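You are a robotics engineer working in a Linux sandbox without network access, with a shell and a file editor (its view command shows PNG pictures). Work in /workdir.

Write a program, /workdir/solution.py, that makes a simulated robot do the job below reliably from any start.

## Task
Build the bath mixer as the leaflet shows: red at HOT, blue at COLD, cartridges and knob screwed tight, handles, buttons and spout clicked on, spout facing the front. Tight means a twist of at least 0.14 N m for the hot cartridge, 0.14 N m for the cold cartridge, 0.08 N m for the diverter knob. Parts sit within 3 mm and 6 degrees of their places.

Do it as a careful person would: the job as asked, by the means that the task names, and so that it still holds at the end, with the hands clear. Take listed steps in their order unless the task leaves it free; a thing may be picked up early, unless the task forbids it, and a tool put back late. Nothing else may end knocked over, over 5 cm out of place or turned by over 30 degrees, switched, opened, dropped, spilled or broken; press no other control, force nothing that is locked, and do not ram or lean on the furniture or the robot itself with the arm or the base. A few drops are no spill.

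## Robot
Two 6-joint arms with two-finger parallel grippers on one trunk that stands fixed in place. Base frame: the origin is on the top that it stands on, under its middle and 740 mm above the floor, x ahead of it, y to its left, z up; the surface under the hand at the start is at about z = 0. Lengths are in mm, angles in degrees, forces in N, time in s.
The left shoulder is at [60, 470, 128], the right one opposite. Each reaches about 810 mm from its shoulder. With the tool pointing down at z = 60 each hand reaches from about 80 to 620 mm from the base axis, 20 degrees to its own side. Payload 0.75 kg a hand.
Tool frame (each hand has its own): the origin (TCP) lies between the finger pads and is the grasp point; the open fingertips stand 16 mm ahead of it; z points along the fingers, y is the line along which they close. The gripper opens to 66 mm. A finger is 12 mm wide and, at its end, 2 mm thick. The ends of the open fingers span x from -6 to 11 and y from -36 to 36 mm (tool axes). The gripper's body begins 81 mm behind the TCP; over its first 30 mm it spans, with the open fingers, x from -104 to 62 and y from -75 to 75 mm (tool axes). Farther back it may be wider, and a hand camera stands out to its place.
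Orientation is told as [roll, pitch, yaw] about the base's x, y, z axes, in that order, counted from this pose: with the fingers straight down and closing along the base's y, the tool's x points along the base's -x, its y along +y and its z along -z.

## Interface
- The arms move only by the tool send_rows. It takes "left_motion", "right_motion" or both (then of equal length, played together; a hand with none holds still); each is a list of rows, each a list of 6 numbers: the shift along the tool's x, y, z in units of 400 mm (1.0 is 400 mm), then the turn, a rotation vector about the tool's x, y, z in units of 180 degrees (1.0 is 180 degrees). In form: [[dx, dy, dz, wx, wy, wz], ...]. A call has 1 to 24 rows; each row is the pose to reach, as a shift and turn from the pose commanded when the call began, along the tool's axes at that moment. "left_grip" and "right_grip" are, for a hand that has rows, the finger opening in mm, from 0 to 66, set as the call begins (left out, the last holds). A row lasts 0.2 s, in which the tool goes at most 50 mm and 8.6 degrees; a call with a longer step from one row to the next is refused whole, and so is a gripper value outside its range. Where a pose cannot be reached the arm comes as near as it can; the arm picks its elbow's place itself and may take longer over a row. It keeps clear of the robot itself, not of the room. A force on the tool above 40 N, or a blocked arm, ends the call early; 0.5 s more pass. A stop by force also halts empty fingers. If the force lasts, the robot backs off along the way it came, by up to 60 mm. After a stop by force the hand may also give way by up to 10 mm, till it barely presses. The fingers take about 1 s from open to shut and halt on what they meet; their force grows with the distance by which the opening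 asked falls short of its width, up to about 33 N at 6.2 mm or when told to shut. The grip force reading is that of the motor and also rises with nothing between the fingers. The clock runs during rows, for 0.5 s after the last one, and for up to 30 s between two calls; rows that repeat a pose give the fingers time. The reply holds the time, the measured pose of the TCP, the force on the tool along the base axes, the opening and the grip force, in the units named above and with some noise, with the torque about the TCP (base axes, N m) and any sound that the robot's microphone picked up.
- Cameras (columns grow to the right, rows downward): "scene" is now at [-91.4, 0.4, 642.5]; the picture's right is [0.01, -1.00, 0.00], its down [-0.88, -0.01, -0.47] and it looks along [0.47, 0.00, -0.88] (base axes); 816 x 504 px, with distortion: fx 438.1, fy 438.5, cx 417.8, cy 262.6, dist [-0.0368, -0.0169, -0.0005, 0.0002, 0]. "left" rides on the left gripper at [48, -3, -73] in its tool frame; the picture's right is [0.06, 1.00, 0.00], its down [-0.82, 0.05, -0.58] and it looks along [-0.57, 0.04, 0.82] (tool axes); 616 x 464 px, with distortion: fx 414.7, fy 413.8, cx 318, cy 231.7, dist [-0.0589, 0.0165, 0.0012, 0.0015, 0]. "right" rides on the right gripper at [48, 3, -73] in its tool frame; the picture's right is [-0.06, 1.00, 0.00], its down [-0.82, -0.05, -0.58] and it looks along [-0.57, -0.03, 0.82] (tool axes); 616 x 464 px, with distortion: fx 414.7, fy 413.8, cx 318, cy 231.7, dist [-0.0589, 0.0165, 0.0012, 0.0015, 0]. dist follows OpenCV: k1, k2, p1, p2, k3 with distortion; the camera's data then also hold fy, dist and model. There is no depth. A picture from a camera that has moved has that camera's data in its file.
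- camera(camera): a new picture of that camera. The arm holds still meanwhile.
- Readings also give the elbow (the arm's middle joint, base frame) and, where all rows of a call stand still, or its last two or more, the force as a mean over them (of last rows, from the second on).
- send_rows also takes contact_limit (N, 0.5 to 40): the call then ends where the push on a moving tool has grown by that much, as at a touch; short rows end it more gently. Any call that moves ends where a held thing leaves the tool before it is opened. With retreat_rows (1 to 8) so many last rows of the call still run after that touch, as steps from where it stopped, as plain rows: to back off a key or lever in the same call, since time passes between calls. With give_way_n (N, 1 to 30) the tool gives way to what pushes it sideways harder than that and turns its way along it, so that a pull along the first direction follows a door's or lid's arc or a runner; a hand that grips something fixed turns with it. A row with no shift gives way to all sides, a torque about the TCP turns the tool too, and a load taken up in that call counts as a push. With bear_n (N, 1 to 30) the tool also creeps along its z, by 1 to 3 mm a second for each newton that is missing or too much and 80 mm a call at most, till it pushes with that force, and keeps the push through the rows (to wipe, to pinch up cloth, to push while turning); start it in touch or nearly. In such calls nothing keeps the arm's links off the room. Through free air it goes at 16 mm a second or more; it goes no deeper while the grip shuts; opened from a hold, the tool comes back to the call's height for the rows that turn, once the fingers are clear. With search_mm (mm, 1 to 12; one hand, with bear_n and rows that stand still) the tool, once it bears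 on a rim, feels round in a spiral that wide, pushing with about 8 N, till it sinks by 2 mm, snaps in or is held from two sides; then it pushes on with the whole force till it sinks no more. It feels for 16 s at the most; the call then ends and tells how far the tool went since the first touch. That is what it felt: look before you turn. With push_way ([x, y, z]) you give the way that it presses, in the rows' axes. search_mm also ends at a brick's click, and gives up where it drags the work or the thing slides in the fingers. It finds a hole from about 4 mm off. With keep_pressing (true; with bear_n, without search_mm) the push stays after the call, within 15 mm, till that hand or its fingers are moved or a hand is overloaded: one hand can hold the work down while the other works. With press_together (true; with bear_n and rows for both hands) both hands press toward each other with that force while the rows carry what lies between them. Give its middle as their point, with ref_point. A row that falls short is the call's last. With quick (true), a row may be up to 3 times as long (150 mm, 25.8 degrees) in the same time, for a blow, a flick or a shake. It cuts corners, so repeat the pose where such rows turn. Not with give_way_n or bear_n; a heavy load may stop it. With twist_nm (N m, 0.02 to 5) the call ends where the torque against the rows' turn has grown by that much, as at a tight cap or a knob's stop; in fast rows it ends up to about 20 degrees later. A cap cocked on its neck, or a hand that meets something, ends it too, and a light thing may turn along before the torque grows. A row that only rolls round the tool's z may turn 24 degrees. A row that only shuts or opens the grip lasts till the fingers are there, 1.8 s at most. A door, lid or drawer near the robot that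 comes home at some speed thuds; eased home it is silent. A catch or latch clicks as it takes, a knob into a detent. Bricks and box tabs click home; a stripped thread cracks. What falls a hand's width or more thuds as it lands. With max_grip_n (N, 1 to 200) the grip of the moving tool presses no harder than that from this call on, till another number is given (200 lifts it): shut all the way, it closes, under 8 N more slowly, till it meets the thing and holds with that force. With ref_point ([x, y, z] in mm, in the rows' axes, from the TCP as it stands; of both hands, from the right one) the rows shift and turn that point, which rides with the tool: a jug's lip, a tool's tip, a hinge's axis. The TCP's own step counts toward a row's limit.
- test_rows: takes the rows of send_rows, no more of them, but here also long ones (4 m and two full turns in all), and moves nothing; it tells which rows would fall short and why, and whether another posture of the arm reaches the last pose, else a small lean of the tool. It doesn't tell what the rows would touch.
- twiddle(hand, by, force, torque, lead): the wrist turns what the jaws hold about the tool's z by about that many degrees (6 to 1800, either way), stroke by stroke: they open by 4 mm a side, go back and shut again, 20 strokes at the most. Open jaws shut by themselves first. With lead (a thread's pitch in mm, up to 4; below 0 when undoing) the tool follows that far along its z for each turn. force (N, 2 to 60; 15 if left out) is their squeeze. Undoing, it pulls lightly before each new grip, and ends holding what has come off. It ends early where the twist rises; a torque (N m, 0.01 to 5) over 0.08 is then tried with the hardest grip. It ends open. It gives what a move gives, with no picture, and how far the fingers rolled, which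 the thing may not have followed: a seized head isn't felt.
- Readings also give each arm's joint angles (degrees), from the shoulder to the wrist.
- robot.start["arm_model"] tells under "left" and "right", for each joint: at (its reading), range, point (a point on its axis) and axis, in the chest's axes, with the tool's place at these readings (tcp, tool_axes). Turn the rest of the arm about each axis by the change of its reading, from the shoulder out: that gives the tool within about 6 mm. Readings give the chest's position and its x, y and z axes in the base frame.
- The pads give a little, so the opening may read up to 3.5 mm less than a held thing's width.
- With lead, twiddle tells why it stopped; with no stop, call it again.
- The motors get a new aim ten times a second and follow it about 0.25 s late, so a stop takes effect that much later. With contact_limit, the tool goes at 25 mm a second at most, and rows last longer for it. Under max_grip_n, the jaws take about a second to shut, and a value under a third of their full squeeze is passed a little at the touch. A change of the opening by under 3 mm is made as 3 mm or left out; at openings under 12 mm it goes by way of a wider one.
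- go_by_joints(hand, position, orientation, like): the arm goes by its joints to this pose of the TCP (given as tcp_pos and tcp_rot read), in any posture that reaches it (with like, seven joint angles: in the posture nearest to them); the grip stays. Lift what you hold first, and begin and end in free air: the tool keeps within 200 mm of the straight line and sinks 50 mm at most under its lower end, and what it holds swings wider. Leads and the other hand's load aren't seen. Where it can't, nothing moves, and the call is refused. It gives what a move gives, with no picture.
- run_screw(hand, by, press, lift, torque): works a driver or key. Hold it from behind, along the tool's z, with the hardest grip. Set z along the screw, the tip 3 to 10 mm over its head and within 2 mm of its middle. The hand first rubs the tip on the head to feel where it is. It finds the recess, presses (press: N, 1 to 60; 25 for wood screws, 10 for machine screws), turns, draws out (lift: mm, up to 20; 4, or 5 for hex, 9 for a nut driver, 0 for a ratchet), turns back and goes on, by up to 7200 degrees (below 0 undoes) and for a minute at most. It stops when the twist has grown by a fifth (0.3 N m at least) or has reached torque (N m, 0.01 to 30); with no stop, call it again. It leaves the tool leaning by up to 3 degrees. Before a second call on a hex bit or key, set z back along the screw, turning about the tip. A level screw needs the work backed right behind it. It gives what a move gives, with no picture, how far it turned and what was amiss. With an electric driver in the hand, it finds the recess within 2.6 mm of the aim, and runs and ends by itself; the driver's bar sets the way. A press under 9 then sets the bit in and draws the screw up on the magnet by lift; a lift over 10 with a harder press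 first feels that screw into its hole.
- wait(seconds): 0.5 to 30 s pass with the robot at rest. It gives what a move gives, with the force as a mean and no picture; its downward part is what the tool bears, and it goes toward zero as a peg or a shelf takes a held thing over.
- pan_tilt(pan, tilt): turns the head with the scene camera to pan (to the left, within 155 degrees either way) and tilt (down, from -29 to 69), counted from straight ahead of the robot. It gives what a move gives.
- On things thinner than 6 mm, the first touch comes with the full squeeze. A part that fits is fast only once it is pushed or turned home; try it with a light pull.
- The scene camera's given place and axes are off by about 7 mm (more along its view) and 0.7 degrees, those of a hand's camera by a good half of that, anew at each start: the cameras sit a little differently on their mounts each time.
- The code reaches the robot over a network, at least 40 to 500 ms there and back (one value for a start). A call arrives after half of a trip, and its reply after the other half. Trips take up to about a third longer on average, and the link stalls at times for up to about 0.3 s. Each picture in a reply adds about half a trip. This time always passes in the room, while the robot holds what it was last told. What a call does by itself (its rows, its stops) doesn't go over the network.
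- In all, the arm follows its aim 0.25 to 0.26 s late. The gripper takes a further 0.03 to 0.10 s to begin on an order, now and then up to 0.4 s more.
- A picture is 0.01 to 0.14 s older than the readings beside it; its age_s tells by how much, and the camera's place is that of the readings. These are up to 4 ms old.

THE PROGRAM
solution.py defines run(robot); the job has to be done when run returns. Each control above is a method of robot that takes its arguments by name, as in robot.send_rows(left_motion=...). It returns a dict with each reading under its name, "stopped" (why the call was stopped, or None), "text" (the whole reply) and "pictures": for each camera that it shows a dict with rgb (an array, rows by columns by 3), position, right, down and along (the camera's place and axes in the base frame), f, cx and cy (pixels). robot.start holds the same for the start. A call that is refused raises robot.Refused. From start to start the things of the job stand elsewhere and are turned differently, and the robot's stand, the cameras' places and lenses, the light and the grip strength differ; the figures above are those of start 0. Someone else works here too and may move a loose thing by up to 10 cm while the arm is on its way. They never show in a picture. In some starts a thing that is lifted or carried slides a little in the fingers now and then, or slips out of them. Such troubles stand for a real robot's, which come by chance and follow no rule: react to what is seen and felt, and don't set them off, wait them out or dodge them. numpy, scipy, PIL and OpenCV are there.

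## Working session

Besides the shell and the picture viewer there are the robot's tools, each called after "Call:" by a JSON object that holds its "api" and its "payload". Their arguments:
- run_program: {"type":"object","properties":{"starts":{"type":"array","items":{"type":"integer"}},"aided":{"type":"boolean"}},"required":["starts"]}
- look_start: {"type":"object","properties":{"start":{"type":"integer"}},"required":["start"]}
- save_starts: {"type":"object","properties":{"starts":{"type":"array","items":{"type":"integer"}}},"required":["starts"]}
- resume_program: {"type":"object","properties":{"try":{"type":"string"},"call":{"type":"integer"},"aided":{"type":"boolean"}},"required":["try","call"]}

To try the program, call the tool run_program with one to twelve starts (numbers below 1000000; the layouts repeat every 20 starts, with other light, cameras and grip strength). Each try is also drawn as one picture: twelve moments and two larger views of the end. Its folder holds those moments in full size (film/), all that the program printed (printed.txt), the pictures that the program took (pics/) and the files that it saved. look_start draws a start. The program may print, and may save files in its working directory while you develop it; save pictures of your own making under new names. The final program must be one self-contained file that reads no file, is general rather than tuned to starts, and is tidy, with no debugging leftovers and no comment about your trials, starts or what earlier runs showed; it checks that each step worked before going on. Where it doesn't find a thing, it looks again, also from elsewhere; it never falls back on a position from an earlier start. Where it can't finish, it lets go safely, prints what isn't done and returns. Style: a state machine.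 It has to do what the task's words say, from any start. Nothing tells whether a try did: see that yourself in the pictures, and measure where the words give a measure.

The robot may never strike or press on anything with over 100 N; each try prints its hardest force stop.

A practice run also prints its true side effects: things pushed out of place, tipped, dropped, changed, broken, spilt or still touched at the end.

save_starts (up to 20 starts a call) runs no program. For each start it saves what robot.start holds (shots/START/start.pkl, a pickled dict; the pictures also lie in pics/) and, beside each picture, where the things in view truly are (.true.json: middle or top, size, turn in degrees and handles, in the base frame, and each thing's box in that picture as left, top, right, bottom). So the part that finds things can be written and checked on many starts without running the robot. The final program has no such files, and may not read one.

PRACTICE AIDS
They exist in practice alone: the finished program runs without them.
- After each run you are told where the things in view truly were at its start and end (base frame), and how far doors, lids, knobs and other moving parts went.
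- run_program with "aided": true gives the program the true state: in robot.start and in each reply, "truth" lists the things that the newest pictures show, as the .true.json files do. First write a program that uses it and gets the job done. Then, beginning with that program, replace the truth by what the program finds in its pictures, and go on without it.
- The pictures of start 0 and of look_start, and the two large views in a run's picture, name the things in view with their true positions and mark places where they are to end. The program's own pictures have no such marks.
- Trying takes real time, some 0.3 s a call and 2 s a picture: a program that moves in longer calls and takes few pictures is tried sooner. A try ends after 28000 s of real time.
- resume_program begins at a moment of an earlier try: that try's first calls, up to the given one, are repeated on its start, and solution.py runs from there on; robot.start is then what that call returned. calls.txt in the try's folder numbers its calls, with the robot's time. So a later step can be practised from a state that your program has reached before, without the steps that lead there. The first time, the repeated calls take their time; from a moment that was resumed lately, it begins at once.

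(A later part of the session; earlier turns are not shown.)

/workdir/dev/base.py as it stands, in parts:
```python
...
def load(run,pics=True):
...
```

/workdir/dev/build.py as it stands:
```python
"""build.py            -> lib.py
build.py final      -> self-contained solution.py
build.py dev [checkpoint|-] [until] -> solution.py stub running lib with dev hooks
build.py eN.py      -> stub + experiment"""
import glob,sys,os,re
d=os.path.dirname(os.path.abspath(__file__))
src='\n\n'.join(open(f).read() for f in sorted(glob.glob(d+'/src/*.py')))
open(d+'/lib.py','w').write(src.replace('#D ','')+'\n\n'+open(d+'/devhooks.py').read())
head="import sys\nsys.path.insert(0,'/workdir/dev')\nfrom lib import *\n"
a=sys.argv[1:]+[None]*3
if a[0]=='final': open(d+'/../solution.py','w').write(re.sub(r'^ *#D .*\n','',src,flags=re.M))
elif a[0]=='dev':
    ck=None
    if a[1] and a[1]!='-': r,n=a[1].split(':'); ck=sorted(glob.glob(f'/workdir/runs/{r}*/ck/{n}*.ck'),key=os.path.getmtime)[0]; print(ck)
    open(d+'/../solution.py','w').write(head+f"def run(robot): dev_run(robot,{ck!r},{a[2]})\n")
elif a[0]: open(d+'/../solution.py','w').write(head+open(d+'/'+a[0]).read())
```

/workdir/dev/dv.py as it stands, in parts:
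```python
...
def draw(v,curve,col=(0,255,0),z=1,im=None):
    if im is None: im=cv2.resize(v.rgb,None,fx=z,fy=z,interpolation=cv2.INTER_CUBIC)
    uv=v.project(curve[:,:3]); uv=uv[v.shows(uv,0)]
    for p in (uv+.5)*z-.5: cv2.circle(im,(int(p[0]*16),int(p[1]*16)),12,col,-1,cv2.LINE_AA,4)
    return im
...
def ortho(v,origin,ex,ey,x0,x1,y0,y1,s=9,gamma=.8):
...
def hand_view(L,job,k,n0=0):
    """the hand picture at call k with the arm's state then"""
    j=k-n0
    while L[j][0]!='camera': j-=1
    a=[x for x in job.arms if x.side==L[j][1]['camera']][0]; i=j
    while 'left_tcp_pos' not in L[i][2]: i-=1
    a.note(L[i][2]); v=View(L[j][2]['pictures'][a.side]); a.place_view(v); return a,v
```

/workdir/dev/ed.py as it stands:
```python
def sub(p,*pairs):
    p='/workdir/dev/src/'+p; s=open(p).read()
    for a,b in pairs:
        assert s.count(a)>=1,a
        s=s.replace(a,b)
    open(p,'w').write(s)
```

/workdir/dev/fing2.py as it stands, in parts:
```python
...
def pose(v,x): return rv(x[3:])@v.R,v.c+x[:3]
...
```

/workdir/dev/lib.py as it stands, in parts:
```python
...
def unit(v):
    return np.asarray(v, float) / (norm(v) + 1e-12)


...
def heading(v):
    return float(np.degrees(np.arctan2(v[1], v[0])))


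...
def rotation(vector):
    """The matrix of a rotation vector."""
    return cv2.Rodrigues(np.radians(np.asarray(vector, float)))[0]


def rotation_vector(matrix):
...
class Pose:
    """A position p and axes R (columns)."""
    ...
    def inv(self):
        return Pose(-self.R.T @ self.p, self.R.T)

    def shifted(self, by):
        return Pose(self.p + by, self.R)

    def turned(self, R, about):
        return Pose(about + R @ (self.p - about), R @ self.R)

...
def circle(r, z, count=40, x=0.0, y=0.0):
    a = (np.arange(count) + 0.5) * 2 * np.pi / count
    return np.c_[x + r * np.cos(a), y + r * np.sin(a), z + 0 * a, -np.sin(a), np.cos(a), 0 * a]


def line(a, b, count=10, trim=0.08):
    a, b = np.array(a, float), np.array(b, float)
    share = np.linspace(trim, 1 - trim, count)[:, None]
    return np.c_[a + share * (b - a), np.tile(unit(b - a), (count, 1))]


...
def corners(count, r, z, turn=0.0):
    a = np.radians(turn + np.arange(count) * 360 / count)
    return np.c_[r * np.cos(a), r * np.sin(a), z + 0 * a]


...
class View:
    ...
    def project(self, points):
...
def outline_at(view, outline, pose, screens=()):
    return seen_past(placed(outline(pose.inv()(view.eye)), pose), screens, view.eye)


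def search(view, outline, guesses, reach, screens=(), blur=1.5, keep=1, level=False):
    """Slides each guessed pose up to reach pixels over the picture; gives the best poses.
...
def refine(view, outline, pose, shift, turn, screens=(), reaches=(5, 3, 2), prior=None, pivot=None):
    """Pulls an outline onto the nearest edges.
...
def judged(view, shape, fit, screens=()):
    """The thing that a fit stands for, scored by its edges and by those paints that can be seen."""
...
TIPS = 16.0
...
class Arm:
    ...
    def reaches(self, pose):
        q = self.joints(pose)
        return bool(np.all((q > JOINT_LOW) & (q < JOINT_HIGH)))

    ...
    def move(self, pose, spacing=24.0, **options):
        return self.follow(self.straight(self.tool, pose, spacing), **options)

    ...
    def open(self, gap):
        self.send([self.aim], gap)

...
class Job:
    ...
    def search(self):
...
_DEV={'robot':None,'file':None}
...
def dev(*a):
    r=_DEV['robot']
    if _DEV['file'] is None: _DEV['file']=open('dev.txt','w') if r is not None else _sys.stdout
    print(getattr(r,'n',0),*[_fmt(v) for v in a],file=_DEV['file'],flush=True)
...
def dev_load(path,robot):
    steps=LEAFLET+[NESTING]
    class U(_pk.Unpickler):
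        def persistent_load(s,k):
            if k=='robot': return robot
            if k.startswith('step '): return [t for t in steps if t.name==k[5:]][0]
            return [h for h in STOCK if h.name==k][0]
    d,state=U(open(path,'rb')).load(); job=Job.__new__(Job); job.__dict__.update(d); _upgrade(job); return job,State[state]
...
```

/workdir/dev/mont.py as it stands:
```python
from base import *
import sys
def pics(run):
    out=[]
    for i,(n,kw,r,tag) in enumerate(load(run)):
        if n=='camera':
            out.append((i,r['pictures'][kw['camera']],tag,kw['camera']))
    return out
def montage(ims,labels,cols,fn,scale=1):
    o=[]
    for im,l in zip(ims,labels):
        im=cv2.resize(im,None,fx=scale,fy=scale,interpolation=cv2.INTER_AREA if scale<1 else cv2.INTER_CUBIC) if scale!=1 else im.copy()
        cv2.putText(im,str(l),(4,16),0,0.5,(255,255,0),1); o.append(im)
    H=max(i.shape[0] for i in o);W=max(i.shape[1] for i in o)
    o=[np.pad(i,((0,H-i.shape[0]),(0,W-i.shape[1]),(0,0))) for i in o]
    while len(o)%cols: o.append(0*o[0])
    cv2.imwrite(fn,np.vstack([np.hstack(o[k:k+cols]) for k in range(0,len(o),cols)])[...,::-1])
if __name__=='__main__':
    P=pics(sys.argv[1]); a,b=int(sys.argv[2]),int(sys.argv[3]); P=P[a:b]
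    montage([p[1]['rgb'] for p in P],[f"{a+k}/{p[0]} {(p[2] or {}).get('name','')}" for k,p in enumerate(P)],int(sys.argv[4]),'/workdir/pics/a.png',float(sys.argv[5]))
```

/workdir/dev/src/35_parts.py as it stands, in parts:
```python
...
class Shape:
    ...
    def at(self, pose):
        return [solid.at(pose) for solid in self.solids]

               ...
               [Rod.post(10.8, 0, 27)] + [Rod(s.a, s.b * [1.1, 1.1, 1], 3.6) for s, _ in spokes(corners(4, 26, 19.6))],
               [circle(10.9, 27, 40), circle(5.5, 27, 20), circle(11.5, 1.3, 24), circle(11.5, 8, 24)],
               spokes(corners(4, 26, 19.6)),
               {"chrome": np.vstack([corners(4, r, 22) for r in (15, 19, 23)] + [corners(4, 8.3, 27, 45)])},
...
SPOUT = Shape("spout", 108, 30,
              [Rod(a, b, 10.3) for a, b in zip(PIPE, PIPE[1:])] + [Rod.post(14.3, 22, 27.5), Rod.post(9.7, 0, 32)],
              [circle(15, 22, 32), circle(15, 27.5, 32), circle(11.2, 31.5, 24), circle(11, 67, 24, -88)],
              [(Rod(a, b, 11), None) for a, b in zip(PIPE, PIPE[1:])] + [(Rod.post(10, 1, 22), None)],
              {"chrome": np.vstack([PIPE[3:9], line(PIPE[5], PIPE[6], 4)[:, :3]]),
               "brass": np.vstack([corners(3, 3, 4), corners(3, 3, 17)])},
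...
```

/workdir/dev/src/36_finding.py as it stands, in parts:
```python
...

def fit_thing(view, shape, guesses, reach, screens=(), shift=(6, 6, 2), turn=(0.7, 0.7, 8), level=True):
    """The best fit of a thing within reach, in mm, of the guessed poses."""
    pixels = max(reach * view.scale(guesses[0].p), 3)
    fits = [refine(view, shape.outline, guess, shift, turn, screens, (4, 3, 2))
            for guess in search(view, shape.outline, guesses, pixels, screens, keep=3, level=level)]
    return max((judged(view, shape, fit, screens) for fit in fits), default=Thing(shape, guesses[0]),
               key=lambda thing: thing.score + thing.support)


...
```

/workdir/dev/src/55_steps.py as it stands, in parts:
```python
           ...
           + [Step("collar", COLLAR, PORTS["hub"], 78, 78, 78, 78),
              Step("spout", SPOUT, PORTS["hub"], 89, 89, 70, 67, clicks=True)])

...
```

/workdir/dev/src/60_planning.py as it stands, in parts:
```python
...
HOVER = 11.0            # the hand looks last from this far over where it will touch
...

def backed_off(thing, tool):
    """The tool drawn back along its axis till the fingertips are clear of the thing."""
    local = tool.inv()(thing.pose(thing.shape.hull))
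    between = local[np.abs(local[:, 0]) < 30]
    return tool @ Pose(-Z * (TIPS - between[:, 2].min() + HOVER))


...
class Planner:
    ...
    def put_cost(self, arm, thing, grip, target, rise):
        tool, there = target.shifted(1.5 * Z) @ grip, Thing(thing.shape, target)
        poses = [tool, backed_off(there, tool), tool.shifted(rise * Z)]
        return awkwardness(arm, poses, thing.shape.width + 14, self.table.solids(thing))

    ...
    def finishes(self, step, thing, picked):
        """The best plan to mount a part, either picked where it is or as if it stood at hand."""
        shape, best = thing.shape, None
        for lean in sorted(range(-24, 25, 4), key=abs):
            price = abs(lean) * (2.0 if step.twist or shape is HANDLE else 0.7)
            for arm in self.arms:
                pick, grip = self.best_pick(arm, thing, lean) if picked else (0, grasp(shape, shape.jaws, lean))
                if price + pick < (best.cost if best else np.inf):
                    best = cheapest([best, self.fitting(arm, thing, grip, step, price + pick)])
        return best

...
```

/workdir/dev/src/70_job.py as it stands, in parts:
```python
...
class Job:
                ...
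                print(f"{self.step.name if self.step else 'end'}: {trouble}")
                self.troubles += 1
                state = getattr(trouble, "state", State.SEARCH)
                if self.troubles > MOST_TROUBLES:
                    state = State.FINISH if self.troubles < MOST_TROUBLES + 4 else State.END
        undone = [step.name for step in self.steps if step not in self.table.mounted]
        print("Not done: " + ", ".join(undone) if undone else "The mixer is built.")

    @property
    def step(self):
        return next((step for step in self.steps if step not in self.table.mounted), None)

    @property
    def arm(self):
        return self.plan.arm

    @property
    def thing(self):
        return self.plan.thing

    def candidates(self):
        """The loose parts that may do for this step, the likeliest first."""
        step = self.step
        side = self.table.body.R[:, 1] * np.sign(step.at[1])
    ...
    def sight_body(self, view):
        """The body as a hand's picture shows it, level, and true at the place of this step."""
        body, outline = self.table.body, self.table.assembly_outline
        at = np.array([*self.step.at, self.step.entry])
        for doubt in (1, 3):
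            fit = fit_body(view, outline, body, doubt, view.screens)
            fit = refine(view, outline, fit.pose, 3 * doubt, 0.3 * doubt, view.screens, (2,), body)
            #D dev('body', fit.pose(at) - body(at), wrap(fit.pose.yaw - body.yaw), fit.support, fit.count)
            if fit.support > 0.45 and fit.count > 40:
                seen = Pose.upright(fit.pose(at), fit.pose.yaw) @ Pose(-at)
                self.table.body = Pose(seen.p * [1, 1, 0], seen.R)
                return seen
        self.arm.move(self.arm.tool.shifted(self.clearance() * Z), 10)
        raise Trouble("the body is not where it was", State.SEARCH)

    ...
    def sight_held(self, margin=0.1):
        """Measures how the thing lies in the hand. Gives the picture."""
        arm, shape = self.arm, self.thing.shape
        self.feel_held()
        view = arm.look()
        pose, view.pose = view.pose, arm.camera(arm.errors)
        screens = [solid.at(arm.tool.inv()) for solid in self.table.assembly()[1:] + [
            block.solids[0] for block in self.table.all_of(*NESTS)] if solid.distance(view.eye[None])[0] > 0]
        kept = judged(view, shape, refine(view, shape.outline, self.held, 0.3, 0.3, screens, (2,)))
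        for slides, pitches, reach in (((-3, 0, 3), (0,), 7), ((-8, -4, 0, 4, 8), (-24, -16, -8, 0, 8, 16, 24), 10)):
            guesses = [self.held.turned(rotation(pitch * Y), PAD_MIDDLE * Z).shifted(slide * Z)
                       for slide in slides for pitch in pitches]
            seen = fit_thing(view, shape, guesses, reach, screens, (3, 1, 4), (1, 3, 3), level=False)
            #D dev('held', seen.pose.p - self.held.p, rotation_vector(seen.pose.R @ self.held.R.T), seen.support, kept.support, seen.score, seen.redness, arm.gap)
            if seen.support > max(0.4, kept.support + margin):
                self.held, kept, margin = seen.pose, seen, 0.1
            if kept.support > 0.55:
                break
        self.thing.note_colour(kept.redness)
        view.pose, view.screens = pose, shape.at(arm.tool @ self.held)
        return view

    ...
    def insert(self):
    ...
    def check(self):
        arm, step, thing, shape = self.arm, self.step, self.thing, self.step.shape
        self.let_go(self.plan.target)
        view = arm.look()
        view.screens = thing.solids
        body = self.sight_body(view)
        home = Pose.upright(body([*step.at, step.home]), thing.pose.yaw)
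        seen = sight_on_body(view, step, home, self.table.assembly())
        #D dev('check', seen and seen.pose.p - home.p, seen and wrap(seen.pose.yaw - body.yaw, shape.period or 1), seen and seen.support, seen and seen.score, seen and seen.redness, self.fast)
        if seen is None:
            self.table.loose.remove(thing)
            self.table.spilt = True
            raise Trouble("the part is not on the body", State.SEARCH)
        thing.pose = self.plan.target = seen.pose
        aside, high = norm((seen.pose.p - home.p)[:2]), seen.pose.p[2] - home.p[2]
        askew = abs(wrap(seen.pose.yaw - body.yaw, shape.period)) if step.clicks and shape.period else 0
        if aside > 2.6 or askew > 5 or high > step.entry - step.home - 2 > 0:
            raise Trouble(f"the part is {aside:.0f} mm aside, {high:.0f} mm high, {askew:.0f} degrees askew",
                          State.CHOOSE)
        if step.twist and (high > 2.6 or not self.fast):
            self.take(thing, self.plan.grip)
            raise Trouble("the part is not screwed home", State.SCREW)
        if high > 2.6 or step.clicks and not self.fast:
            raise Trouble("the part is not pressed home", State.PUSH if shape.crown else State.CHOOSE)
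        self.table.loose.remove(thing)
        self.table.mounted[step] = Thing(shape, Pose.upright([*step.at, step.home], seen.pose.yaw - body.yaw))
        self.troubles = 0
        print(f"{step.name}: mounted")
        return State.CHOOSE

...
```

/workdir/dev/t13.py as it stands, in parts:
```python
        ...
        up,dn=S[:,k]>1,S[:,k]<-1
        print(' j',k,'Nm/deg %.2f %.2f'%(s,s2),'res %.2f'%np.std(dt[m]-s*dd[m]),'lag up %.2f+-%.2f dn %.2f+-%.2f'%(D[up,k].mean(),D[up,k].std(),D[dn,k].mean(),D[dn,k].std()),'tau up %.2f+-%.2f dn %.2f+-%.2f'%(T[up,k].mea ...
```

```bash
cd /workdir/dev; python3 - <<'EOF'
import sys,re; sys.path.insert(0,'/workdir/dev')
from ed import sub
sub('60_planning.py',('''def backed_off(thing, tool):
    """The tool drawn back along its axis till the fingertips are clear of the thing."""
    local = tool.inv()(thing.pose(thing.shape.hull))
    between = local[np.abs(local[:, 0]) < 30]
    return tool @ Pose(-Z * (TIPS - between[:, 2].min() + HOVER))
''','''def backed_off(arm, thing, tool):
    """The tool drawn back till the fingertips are clear of the thing, leaning as the arm's reach demands."""
    local = tool.inv()(thing.pose(thing.shape.hull))
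    between = local[np.abs(local[:, 0]) < 30, 2]
    back = max(TIPS - between.min(initial=TIPS) + HOVER, 0)
    tool = tool @ Pose(-back * Z)
    axis = unit(np.cross(Z, arm.chain.shoulder - tool.p))
    leaning = (tool.turned(rotation(lean * axis), tool(TIPS * Z)) for lean in np.arange(0, back / 6, 1.5))
    return next((pose for pose in leaning if arm.reaches(pose)), tool)
'''),("backed_off(thing, tool)","backed_off(arm, thing, tool)"),("backed_off(there, tool)","backed_off(arm, there, tool)"),
("range(-24, 25, 4)","range(-16, 17, 2)"))
sub('70_job.py',("backed_off(thing,","backed_off(arm, thing,"),
("""        clear = backed_off(arm, thing, arm.tool)
        arm.move(clear if (clear.p - arm.tool.p)[2] > 0 else arm.tool, 12)
""","""        arm.move(backed_off(arm, thing, arm.tool), 12)
"""))
EOF
python3 build.py; (python3 t20.py 5 7 11 > /tmp/a.txt &  python3 t20.py 8 10 16 > /tmp/b.txt; wait); cat /tmp/a.txt /tmp/b.txt; python3 build.py dev 021:431
```

```text
5 [320.  50.] sea:L11 sea:L14^2 car:L1 car:L6 shr:L0 shr:R0 kno:R1>L1 han:L5 han:L10>R5 but:L10 but:L9>R1 col:R7^6 spo:R12^45>nest-129R20^12 25s
7 [ 370. -100.] sea:L20^8 sea:L4^15>R10 car:L5 car:L1>R1 shr:L6^8 shr:R0 kno:R1 han:L18^4 han:R5 but:L18^8 but:L9>R2 col:R2 spo:R16^45>nest-32R4 31s
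11 [ 370. -150.] sea:L23^14 sea:R11 car:L2>R1 car:L2>R1 shr:L1>R0 shr:R7^10 kno:R12^2 han:L10>R5 han:L10>R5 but:L9>R1 but:L9>R2 col:R2 spo:R7 31s
8 [370.   0.] sea:L10 sea:R11 car:L1 car:L2>R1 shr:L0 shr:L1>R0 kno:R17^6 han:L5 han:L10>R5 but:L10 but:L9>R2 col:R3 spo:R8 28s
10 [370.   0.] sea:L10 sea:L1>R11 car:L1 car:L1>R1 shr:L0 shr:L3^15>R0 kno:R17^6 han:L5 han:L10>R5 but:L10 but:L9>R2 col:R3 spo:R8 34s
16 [ 370. -100.] sea:L13^2 sea:L4^15>R11 car:L5 car:L2>R1 shr:L6^8 shr:R0 kno:R1 han:L18^4 han:R5 but:L18^8 but:L9>R2 col:R2 spo:R7 28s
/workdir/runs/021_start13/ck/431_INSERT.ck
```

Call:
{"api": "resume_program", "payload": {"try": "021_start13", "call": 431}}

```text
start 13: the program ran to its end; ended at 1065 s after 213 calls; force stops 0; side effects: none; picture: runs/023_start13/film.png
truly, at the start (base frame, mm): valve seat middle [227.0, 246.0, 6.0], turned -45.0 degrees; valve shroud middle [444.0, 236.0, 14.0], turned 11.0 degrees; valve seat middle [425.0, 92.0, 6.0], turned -111.0 degrees; valve shroud middle [167.0, -115.0, 14.0], turned -171.0 degrees; spout collar middle [164.0, -334.0, 6.0], turned 10.0 degrees; hot cartridge middle [350.0, 308.0, 35.0], turned -91.0 degrees; hot cross handle middle [159.0, 299.0, 14.0], turned 4.0 degrees; hot index button middle [347.0, 203.0, 20.0], turned -91.0 degrees; cold cartridge middle [348.0, 253.0, 35.0], turned -91.0 degrees; cold cross handle middle [185.0, 96.0, 14.0], turned -105.0 degrees; cold index button middle [346.0, 158.0, 20.0], turned -91.0 degrees; bath spout middle [352.0, -318.0, 62.0], turned -98.0 degrees; diverter knob middle [236.0, -279.0, 15.0], turned -111.0 degrees; bath mixer body middle [320.0, -50.0, 42.0], turned -90.0 degrees; mixer leaflet middle [560.0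, -154.0, 133.0], turned -86.0 degrees; spout block middle [354.0, -319.0, 36.0], turned -98.0 degrees
truly, at the end (base frame, mm): valve shroud middle [309.0, 40.0, 92.0], turned -9.0 degrees; valve shroud middle [308.0, -141.0, 92.0], turned 169.0 degrees; spout collar middle [308.0, -49.0, 84.0], turned 6.0 degrees; hot cross handle middle [308.0, 40.0, 122.0], turned 0.0 degrees; hot index button middle [308.0, 40.0, 137.0], turned -111.0 degrees; cold cross handle middle [308.0, -140.0, 122.0], turned 91.0 degrees; cold index button middle [308.0, -140.0, 137.0], turned -151.0 degrees; bath spout middle [266.0, -50.0, 123.0], turned -90.0 degrees; diverter knob middle [363.0, -50.0, 85.0], turned -53.0 degrees
hot handle: mounted
cold handle: mounted
hot button: mounted
cold button: mounted
collar: mounted
spout: mounted
The mixer is built.
```

```bash
cd /workdir/runs/023_start13; grep -v -E "^[0-9]+ (-- (CHOOSE|APPROACH|GRASP|CARRY)|plan|seen|at grasp)" dev.txt | cut -c1-170 | head -150
```

```text
431 -- INSERT hot handle t 740.9
432 held [0.3 -0.1 -0.3] [0.2 0.4 0.2] 0.79 0.73 0.72 0.28 23.0
432 body [1.0 0.1 -1.4] 0.02 0.74 221
434 lined up [1.2 0.0 2.9]
435 lowered [0.9 0.6 17.0] 11.0 10.7
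436 held [0.3 -0.0 0.3] [0.1 0.9 0.4] 0.78 0.69 0.72 0.26 23.0
436 body [-0.2 -0.6 -0.4] 0.04 0.67 215
436 inserted [1.1 1.1 16.0] 
437 reply t 751.7 [-3.4 5.7 -0.4] 23.0 the left tool went since the first touch: [-2.9, 0.6, -14.2] | stopped in row 3 (left hand): it sank and bears again, or is held fr
438 lowered [-0.9 -0.0 1.5] 3.0 -1.50
439 lowered [-0.6 -0.2 1.4] 5.9 0.80
440 lowered [-0.5 -0.2 1.4] 8.7 10.5
441 lowered [-0.5 -0.2 1.2] 10.8 13.0
442 held [0.8 -0.1 -0.7] [0.4 1.6 0.1] 0.73 0.55 0.66 0.29 23.0
442 body [-0.3 0.0 -1.0] -0.03 0.66 196
442 inserted [-0.3 -0.2 2.3] 
442 -- PRESS hot handle t 755.5
443 press [-0.7 0.5 0.9] [-2.2 2.5 20.2] 23.0 
444 press [-1.0 1.0 0.2] [-3.5 4.5 25.8] 23.0 heard: snap
444 -- CHECK hot handle t 758.1
448 body [-0.1 0.2 -0.7] -0.13 0.59 229
448 check [-0.8 0.2 1.7] -0.76 0.81 0.81 0.21 True
448 PRINT hot handle: mounted
467 grip 23.4 30.0
469 held [-3.0 -0.2 1.9] [0.5 -0.3 0.1] 0.63 0.19 0.63 0.00 23.4
473 -- INSERT cold handle t 807.3
474 held [0.2 0.0 -0.5] [0.2 -0.2 0.7] 0.57 0.53 0.53 0.00 23.2
474 held [4.0 0.3 -4.7] [0.2 2.4 -0.1] 0.53 0.53 0.47 -0.25 23.2
474 body [-0.2 -1.0 -1.8] 0.02 0.57 220
480 lined up [0.2 -0.5 3.0]
481 lowered [0.8 0.1 14.4] 8.4 17.4
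482 lowered [0.7 -0.1 14.2] 10.9 15.7
483 held [0.2 -0.1 -0.3] [0.3 0.1 0.6] 0.56 0.57 0.50 0.00 23.2
483 body [0.5 0.3 -1.6] 0.02 0.57 206
483 inserted [0.2 -0.4 14.1] 
484 reply t 824.6 [-1.1 -1.4 3.9] 23.2 the right tool went since the first touch: [1.2, 2.9, -16.2] | heard: snap | stopped in row 3 (right hand): it sank and bears again
486 held [-0.2 0.0 -0.6] [0.3 -1.8 -0.2] 0.69 0.38 0.68 0.00 23.2
486 body [0.2 -0.3 -1.1] -0.06 0.55 194
486 inserted [0.6 2.3 -2.0] heard: snap
486 -- PRESS cold handle t 825.8
486 -- CHECK cold handle t 825.8
490 body [-1.0 0.0 -2.0] 0.15 0.53 233
490 check [-0.2 0.7 1.7] 1.74 0.73 0.72 -0.20 True
490 PRINT cold handle: mounted
505 grip 19.1 29.8
507 held [0.6 0.1 0.1] [-0.1 0.4 0.0] 0.83 0.72 0.83 1.00 19.1
510 -- INSERT hot button t 868.1
511 held [-0.0 0.0 -0.2] [-0.1 -0.3 -0.0] 0.95 0.95 0.95 1.00 19.1
511 body [1.2 1.3 -1.2] -0.11 0.66 294
513 lined up [-0.7 -0.2 -0.4]
514 lowered [-0.5 0.1 1.4] 2.91 4.8
515 lowered [-0.5 0.1 1.3] 5.7 6.1
516 lowered [-0.3 0.0 1.4] 8.6 5.4
517 lowered [-0.6 0.4 1.4] 11.0 -3.1
518 held [-0.1 0.0 -0.1] [-0.1 -0.5 0.0] 0.90 0.85 0.90 1.00 19.1
518 body [-0.3 0.1 -0.8] -0.01 0.69 281
518 inserted [-0.3 0.4 1.0] 
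518 -- PRESS hot button t 874.2
519 press [-0.4 -0.3 0.2] [5.0 -9.3 14.3] 19.1 heard: snap
519 -- CHECK hot button t 876.0
523 body [0.1 0.1 -0.5] 0.05 0.69 415
523 check [-0.4 -0.5 0.8] -0.05 0.75 0.75 1.00 True
523 PRINT hot button: mounted
536 grip 19.3 30.3
538 held [0.2 0.0 -0.0] [0.0 0.3 -0.0] 0.86 0.83 0.86 -1.00 19.3
541 -- SET_DOWN cold button t 907.6
542 held [-0.1 -0.0 0.2] [0.0 -0.0 -0.0] 0.76 0.79 0.76 -1.00 19.3
546 lined up [-0.1 -0.3 5.0]
547 lowered [0.0 -0.1 2.3] 3.8 13.2
548 lowered [0.1 -0.6 2.3] 7.5 15.4
549 lowered [0.1 -0.9 2.3] 11.0 13.5
568 grip 19.3 29.6
570 held [-0.3 0.0 2.1] [-0.5 1.0 0.0] 0.76 0.78 0.76 -1.00 19.3
573 -- INSERT cold button t 963.5
574 held [0.6 0.3 -2.3] [-0.5 -0.8 0.0] 0.80 0.60 0.80 -1.00 19.3
574 body [-0.2 -1.1 -1.1] 0.12 0.55 256
579 lined up [-0.1 0.1 5.9]
580 lowered [-0.2 0.6 2.6] 2.19 4.3
581 lowered [-0.4 0.4 -0.3] 3.4 11.8
582 held [1.5 0.1 -1.8] [-0.1 2.5 -0.0] 0.82 0.80 0.82 -1.00 19.3
582 body [0.2 -0.0 -1.5] -0.05 0.59 212
582 inserted [-0.6 0.4 0.1] heard: snap
582 -- PRESS cold button t 970.8
582 -- CHECK cold button t 970.8
586 body [-0.7 0.2 -1.8] -0.02 0.50 275
586 check [0.0 0.6 1.4] 0.02 0.90 0.90 -1.00 True
586 PRINT cold button: mounted
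597 grip 37.4 30.1
599 held [0.1 0.1 0.5] [0.0 -0.5 0.0] 0.84 0.79 0.84 0.00 37.4
602 -- INSERT collar t 1004.8
603 held [0.0 0.0 -0.2] [-0.0 -0.2 -0.0] 0.95 0.94 0.95 0.00 37.4
603 body [0.4 0.3 0.6] -0.15 0.78 115
605 lined up [-0.2 0.2 5.0]
606 lowered [-0.4 0.4 -0.1] 1.39 3.6
607 held [-0.0 0.0 -0.1] [-0.0 -0.3 -0.0] 0.84 0.85 0.84 0.00 37.4
607 body [-0.2 0.0 -0.4] 0.04 0.71 106
607 inserted [-0.2 0.4 0.9] 
607 -- CHECK collar t 1008.5
611 body [0.1 0.0 0.1] -0.12 0.68 173
611 check [-0.1 0.8 0.7] -0.04 0.85 0.85 0.00 False
611 PRINT collar: mounted
622 grip 21.2 30.5
624 held [0.0 -0.1 -2.5] [-0.1 1.3 0.0] 0.50 0.32 0.00 0.00 21.2
624 held [-8.1 0.4 7.0] [-0.3 -14.5 -1.2] 0.52 0.50 0.17 0.00 21.2
627 -- INSERT spout t 1038.8
628 held [-0.0 0.0 -1.5] [0.3 -0.9 0.5] 0.49 0.45 0.00 0.00 21.2
628 held [-9.1 0.8 7.1] [-0.5 -14.1 -1.1] 0.52 0.45 0.13 0.00 21.2
628 body [0.9 0.8 -0.0] 0.19 0.58 428
629 lined up [0.9 -0.6 -1.9]
630 lowered [0.7 1.3 10.7] 4.6 1.30
631 lowered [-0.2 -0.2 2.2] 2.51 0.90
632 lowered [0.2 0.2 0.7] 4.7 1.00
633 lowered [-0.7 -0.1 -1.4] 4.9 1.00
634 held [-0.2 0.0 0.1] [-0.0 -0.2 0.2] 0.47 0.47 0.00 0.00 21.2
634 held [-5.2 -0.1 9.7] [-0.0 -14.9 0.0] 0.45 0.47 0.29 0.00 21.2
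634 body [-0.5 -0.3 0.7] -0.02 0.60 280
634 inserted [-0.3 0.2 -2.1] 
634 -- PRESS spout t 1045.3
635 press [0.7 -0.2 -6.1] [3.2 6.0 10.1] 21.2 
636 press [0.6 -0.4 -6.3] [2.2 2.6 13.3] 21.2 
637 press [0.7 -0.4 -6.5] [-1.6 -1.0 18.3] 21.2 
638 press [0.3 -1.0 -7.6] [-3.2 -6.5 22.7] 21.2 heard: snap
638 -- CHECK spout t 1050.8
642 body [0.6 0.4 -0.1] -0.01 0.61 675
642 check [-0.1 -0.1 -1.8] 0.31 0.79 0.40 0.00 True
642 PRINT spout: mounted
642 -- FINISH  t 1055.0
644 PRINT The mixer is built.
```

View /workdir/runs/023_start13/film.png

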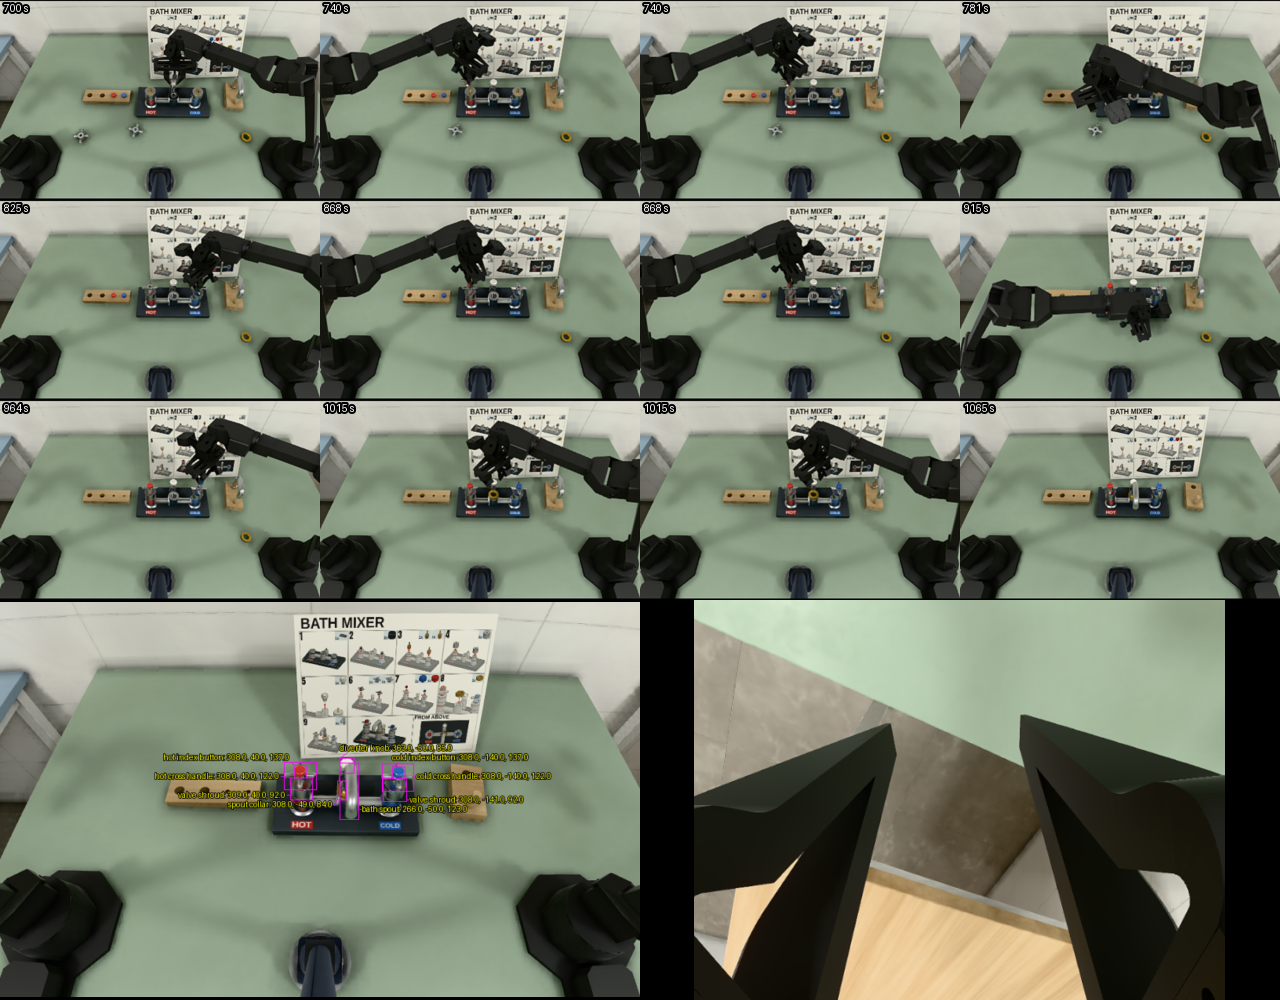

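```bash
cd /workdir/dev; cat > hv.py <<'EOF'
"""hv.py run call[,call..] [zoom] [crop]: hand pictures with the held/handled thing's outline as in the next checkpoint"""
from dv import *
import lib,glob,sys,os
lib._DEV['file']=open('/dev/null','w')
def ck_at(run,k,before=False):
    fs=sorted(glob.glob(run+'/ck/*.ck'),key=lambda f:(int(os.path.basename(f).split('_')[0]),os.path.getmtime(f)))
    n=lambda f:int(os.path.basename(f).split('_')[0])
    return dev_load([f for f in fs if n(f)<k][-1] if before else [f for f in fs if n(f)>=k][0],None)[0]
def open_run(r):
    run=glob.glob('/workdir/runs/'+r+'*')[0]; return run,load(run),int(open(run+'/dev.txt').readline().split()[0])
if __name__=='__main__':
    run,L,n0=open_run(sys.argv[1]); ks=[int(k) for k in sys.argv[2].split(',')]; z=float(sys.argv[3]) if len(sys.argv)>3 else 1
    c=[int(int(v)*z) for v in sys.argv[4].split(',')] if len(sys.argv)>4 else [0,0,9999,9999]; ims=[]
    for k in ks:
        job=ck_at(run,k); a,v=hand_view(L,job,k,n0); pose=a.tool@job.held if job.held is not None else job.thing.pose
        v.rgb=((v.rgb/255.)**.75*255).astype(np.uint8)
        ims.append(draw(v,outline_at(v,job.thing.shape.outline,pose),z=z)[c[1]:c[3],c[0]:c[2]])
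    montage(ims,ks,int(sys.argv[5]) if len(sys.argv)>5 else 2,'/workdir/pics/a.png',1)
EOF
python3 hv.py 023 469,428,624,642 1.5 100,0,540,400 2>&1 | tail -3; python3 hv.py 023 469,432,624,628 1.5 100,0,540,400
```

```text
(no output)
```

View /workdir/pics/a.png

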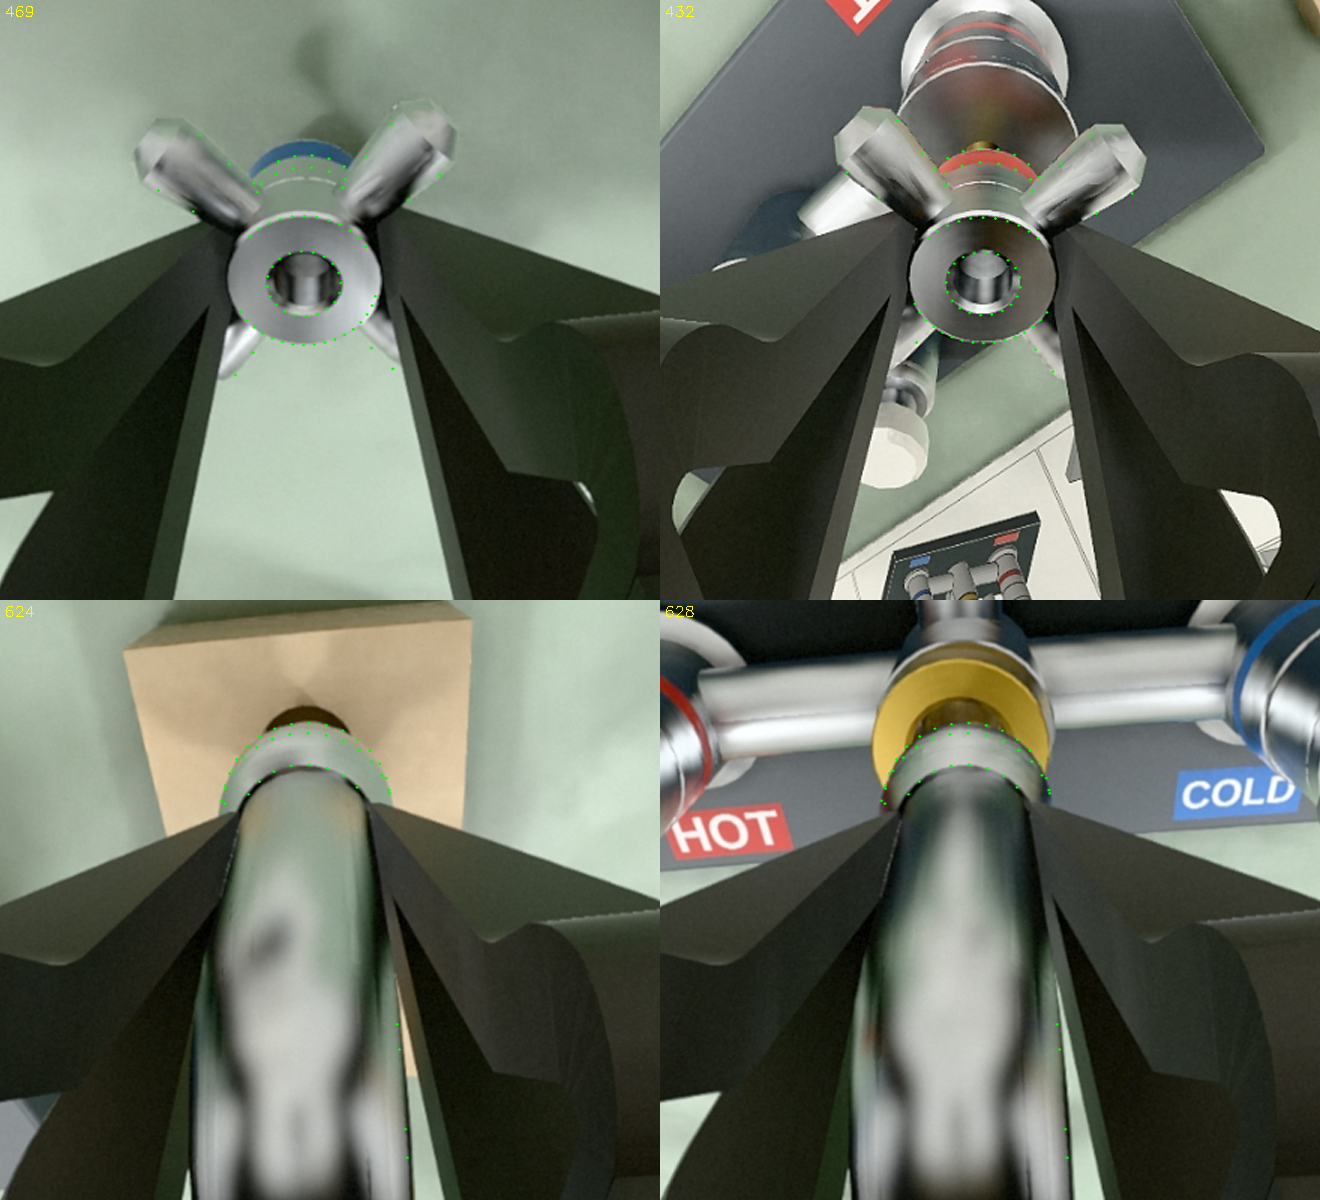

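```bash
cd /workdir/dev; cat > t24.py <<'EOF'
from hv import *
import sys
def views(r,ks):
    run,L,n0=open_run(r)
    for k in ks:
        job=ck_at(run,k); a,v=hand_view(L,job,k,n0)
        pose=a.tool@job.held if job.held is not None else job.thing.pose
        yield k,v,pose,a
V=list(views('021',[420,428,432]))+list(views('023',[448,469,474,486,490]))
ims=[]
for k,v,pose,a in V:
    G=[pose.turned(rotation(p*a.tool.R[:,1]),pose(12*Z)).shifted(s*Z) for p in(-4,0,4) for s in(-4,-2,0,2,4)]
    F=[judged(v,HANDLE,refine(v,HANDLE.outline,g,3,3,(),(4,3,2))) for g0 in G for g in search(v,HANDLE.outline,[g0],15)]
    f=max(F,key=lambda t:t.support+abs(t.redness)); loc=a.tool.inv()@f.pose
    print(k,'%.2f %.2f'%(f.support,f.redness),loc.p,rotation_vector(loc.R@DOWN).round(1), 'tilt',f.pose.tilt)
    # unwrap the hub's near side
    d=f.pose.inv()(v.eye); a0=heading(d)
    zs=np.arange(30,-3,-.125); an=np.radians(a0+np.arange(-30,30,.6))
    P=np.stack([11.3*np.cos(an)[None]+0*zs[:,None],11.3*np.sin(an)[None]+0*zs[:,None],zs[:,None]+0*an[None]],-1)
    im=cv2.remap(v.rgb,v.project(f.pose(P)).astype(np.float32),None,cv2.INTER_CUBIC)
    for z in range(0,30,5): cv2.putText(im,'-%d'%z,(0,int((30-z)*8)+4),0,.4,(255,0,255))
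    top=ortho(v,f.pose(19.6*Z),f.pose.R[:,0],f.pose.R[:,1],-33,33,-33,33,4); top2=ortho(v,f.pose(27*Z),f.pose.R[:,0],f.pose.R[:,1],-13,13,-13,13,10)
    ims.append(np.hstack([im,top,cv2.resize(top2,(264,264))]))
montage(ims,[x[0] for x in V],2,'/workdir/pics/a.png',1)
EOF
python3 t24.py
```

```text
420 0.17 0.00 [ 4.76  2.61 31.22] [  1.5  -3.3 -44.3] tilt 3.383370794654922
428 0.81 0.22 [ 3.88  0.01 27.52] [ -0.3   0.7 -43.9] tilt 0.8287859880732041
432 0.82 0.27 [ 4.15 -0.14 27.19] [ -0.2   1.1 -43.8] tilt 0.8045230802499784
448 0.83 0.21 [ 8.43  7.25 53.48] [ -0.7   2.9 -45.9] tilt 0.7442082673681449
469 0.76 -0.25 [ 4.9   0.11 27.  ] [  4.9   1.8 135.9] tilt 4.079699303651947
474 0.70 -0.25 [ 5.2   0.15 26.68] [  5.3   2.  135.9] tilt 4.952986426464818
486 0.72 -0.24 [ 4.57 -0.06 26.68] [  3.1   0.5 136.2] tilt 3.442595076402758
490 0.76 -0.20 [ 0.96 -1.55 47.89] [ -1.3   1.4 132. ] tilt 1.0574392359061486
```

View /workdir/pics/a.png

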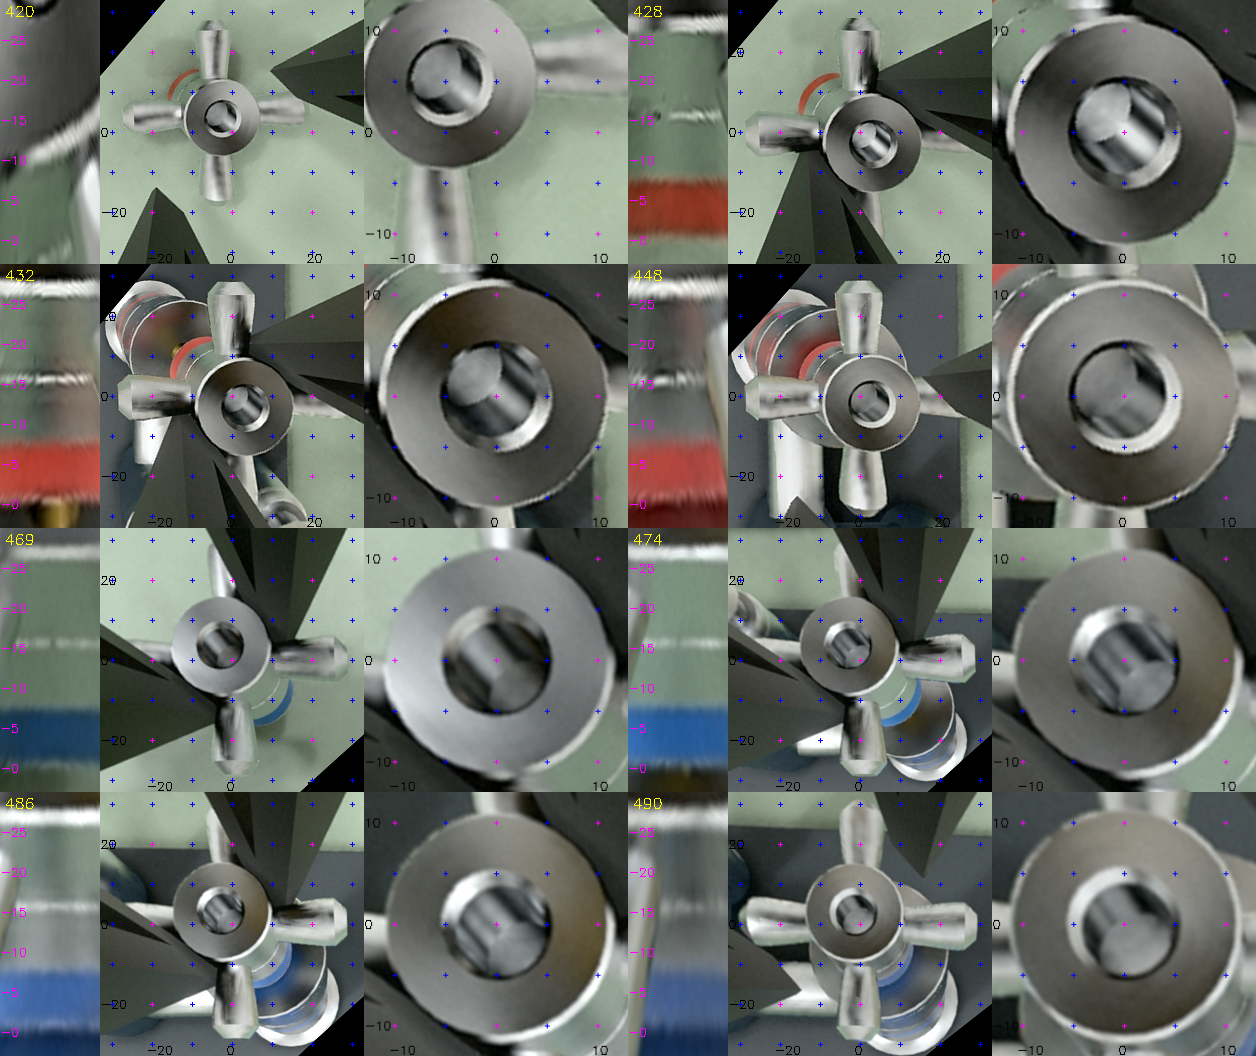

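```bash
cd /workdir/dev; python3 - <<'EOF'
import sys,re; sys.path.insert(0,'/workdir/dev')
from ed import sub
sub('36_finding.py',("turn=(0.7, 0.7, 8), level=True):","turn=(0.7, 0.7, 8), level=True, keep=3):"),
("screens, keep=3, level=level)]","screens, keep=keep, level=level)]"),
("key=lambda thing: thing.score + thing.support)","key=lambda thing: thing.score + thing.evidence)"))
sub('35_parts.py',("""    @property
    def solids(self):
        return self.shape.at(self.pose)
""","""    @property
    def evidence(self):
        return self.support + min(abs(self.redness), 0.3) / 2

    @property
    def solids(self):
        return self.shape.at(self.pose)
"""),
("circle(11.5, 1.3, 24), circle(11.5, 8, 24)],","circle(11.5, 1.3, 24), circle(11.5, 8, 24)]\n               + [line(a - b, a + b, 3, 0) for a, b in zip(corners(4, 28.6, 20.5), corners(4, 1.3, 0, 90))],"))
sub('55_steps.py',("89, 89, 70, 67,","89, 89, 68.5, 66,"))
sub('70_job.py',("(((-3, 0, 3), (0,), 7), ((-8, -4, 0, 4, 8), (-24, -16, -8, 0, 8, 16, 24), 10))","(((-3, 0, 3), (-5, 0, 5), 6), ((-8, -4, 0, 4, 8), range(-24, 25, 8), 10))"),
("(1, 3, 3), level=False)","(1, 3, 3), level=False, keep=6)"),
("""            if seen.support > max(0.4, kept.support + margin):
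                self.held, kept, margin = seen.pose, seen, 0.1
            if kept.support > 0.55:
                break
""","""            if seen.evidence > max(0.4, kept.evidence + margin):
                self.held, kept = seen.pose, seen
            if kept.support > (0.4 if shape is SPOUT else 0.55):
                break
            margin = 0.15
"""),
("fit.support > 0.45 and fit.count > 40","fit.support > 0.38 and fit.count > 40"),
("if step.twist and (high > 2.6 or not self.fast):","if step.twist and (high > 3 or not self.fast):"),
("if high > 2.6 or step.clicks and not self.fast:","if not self.fast and (step.clicks or high > 2.6):"),
("high > step.entry - step.home - 2 > 0:","high > max(step.entry - step.home - 2, 3):"),
)
EOF
python3 build.py dev
```

```text
(no output)
```

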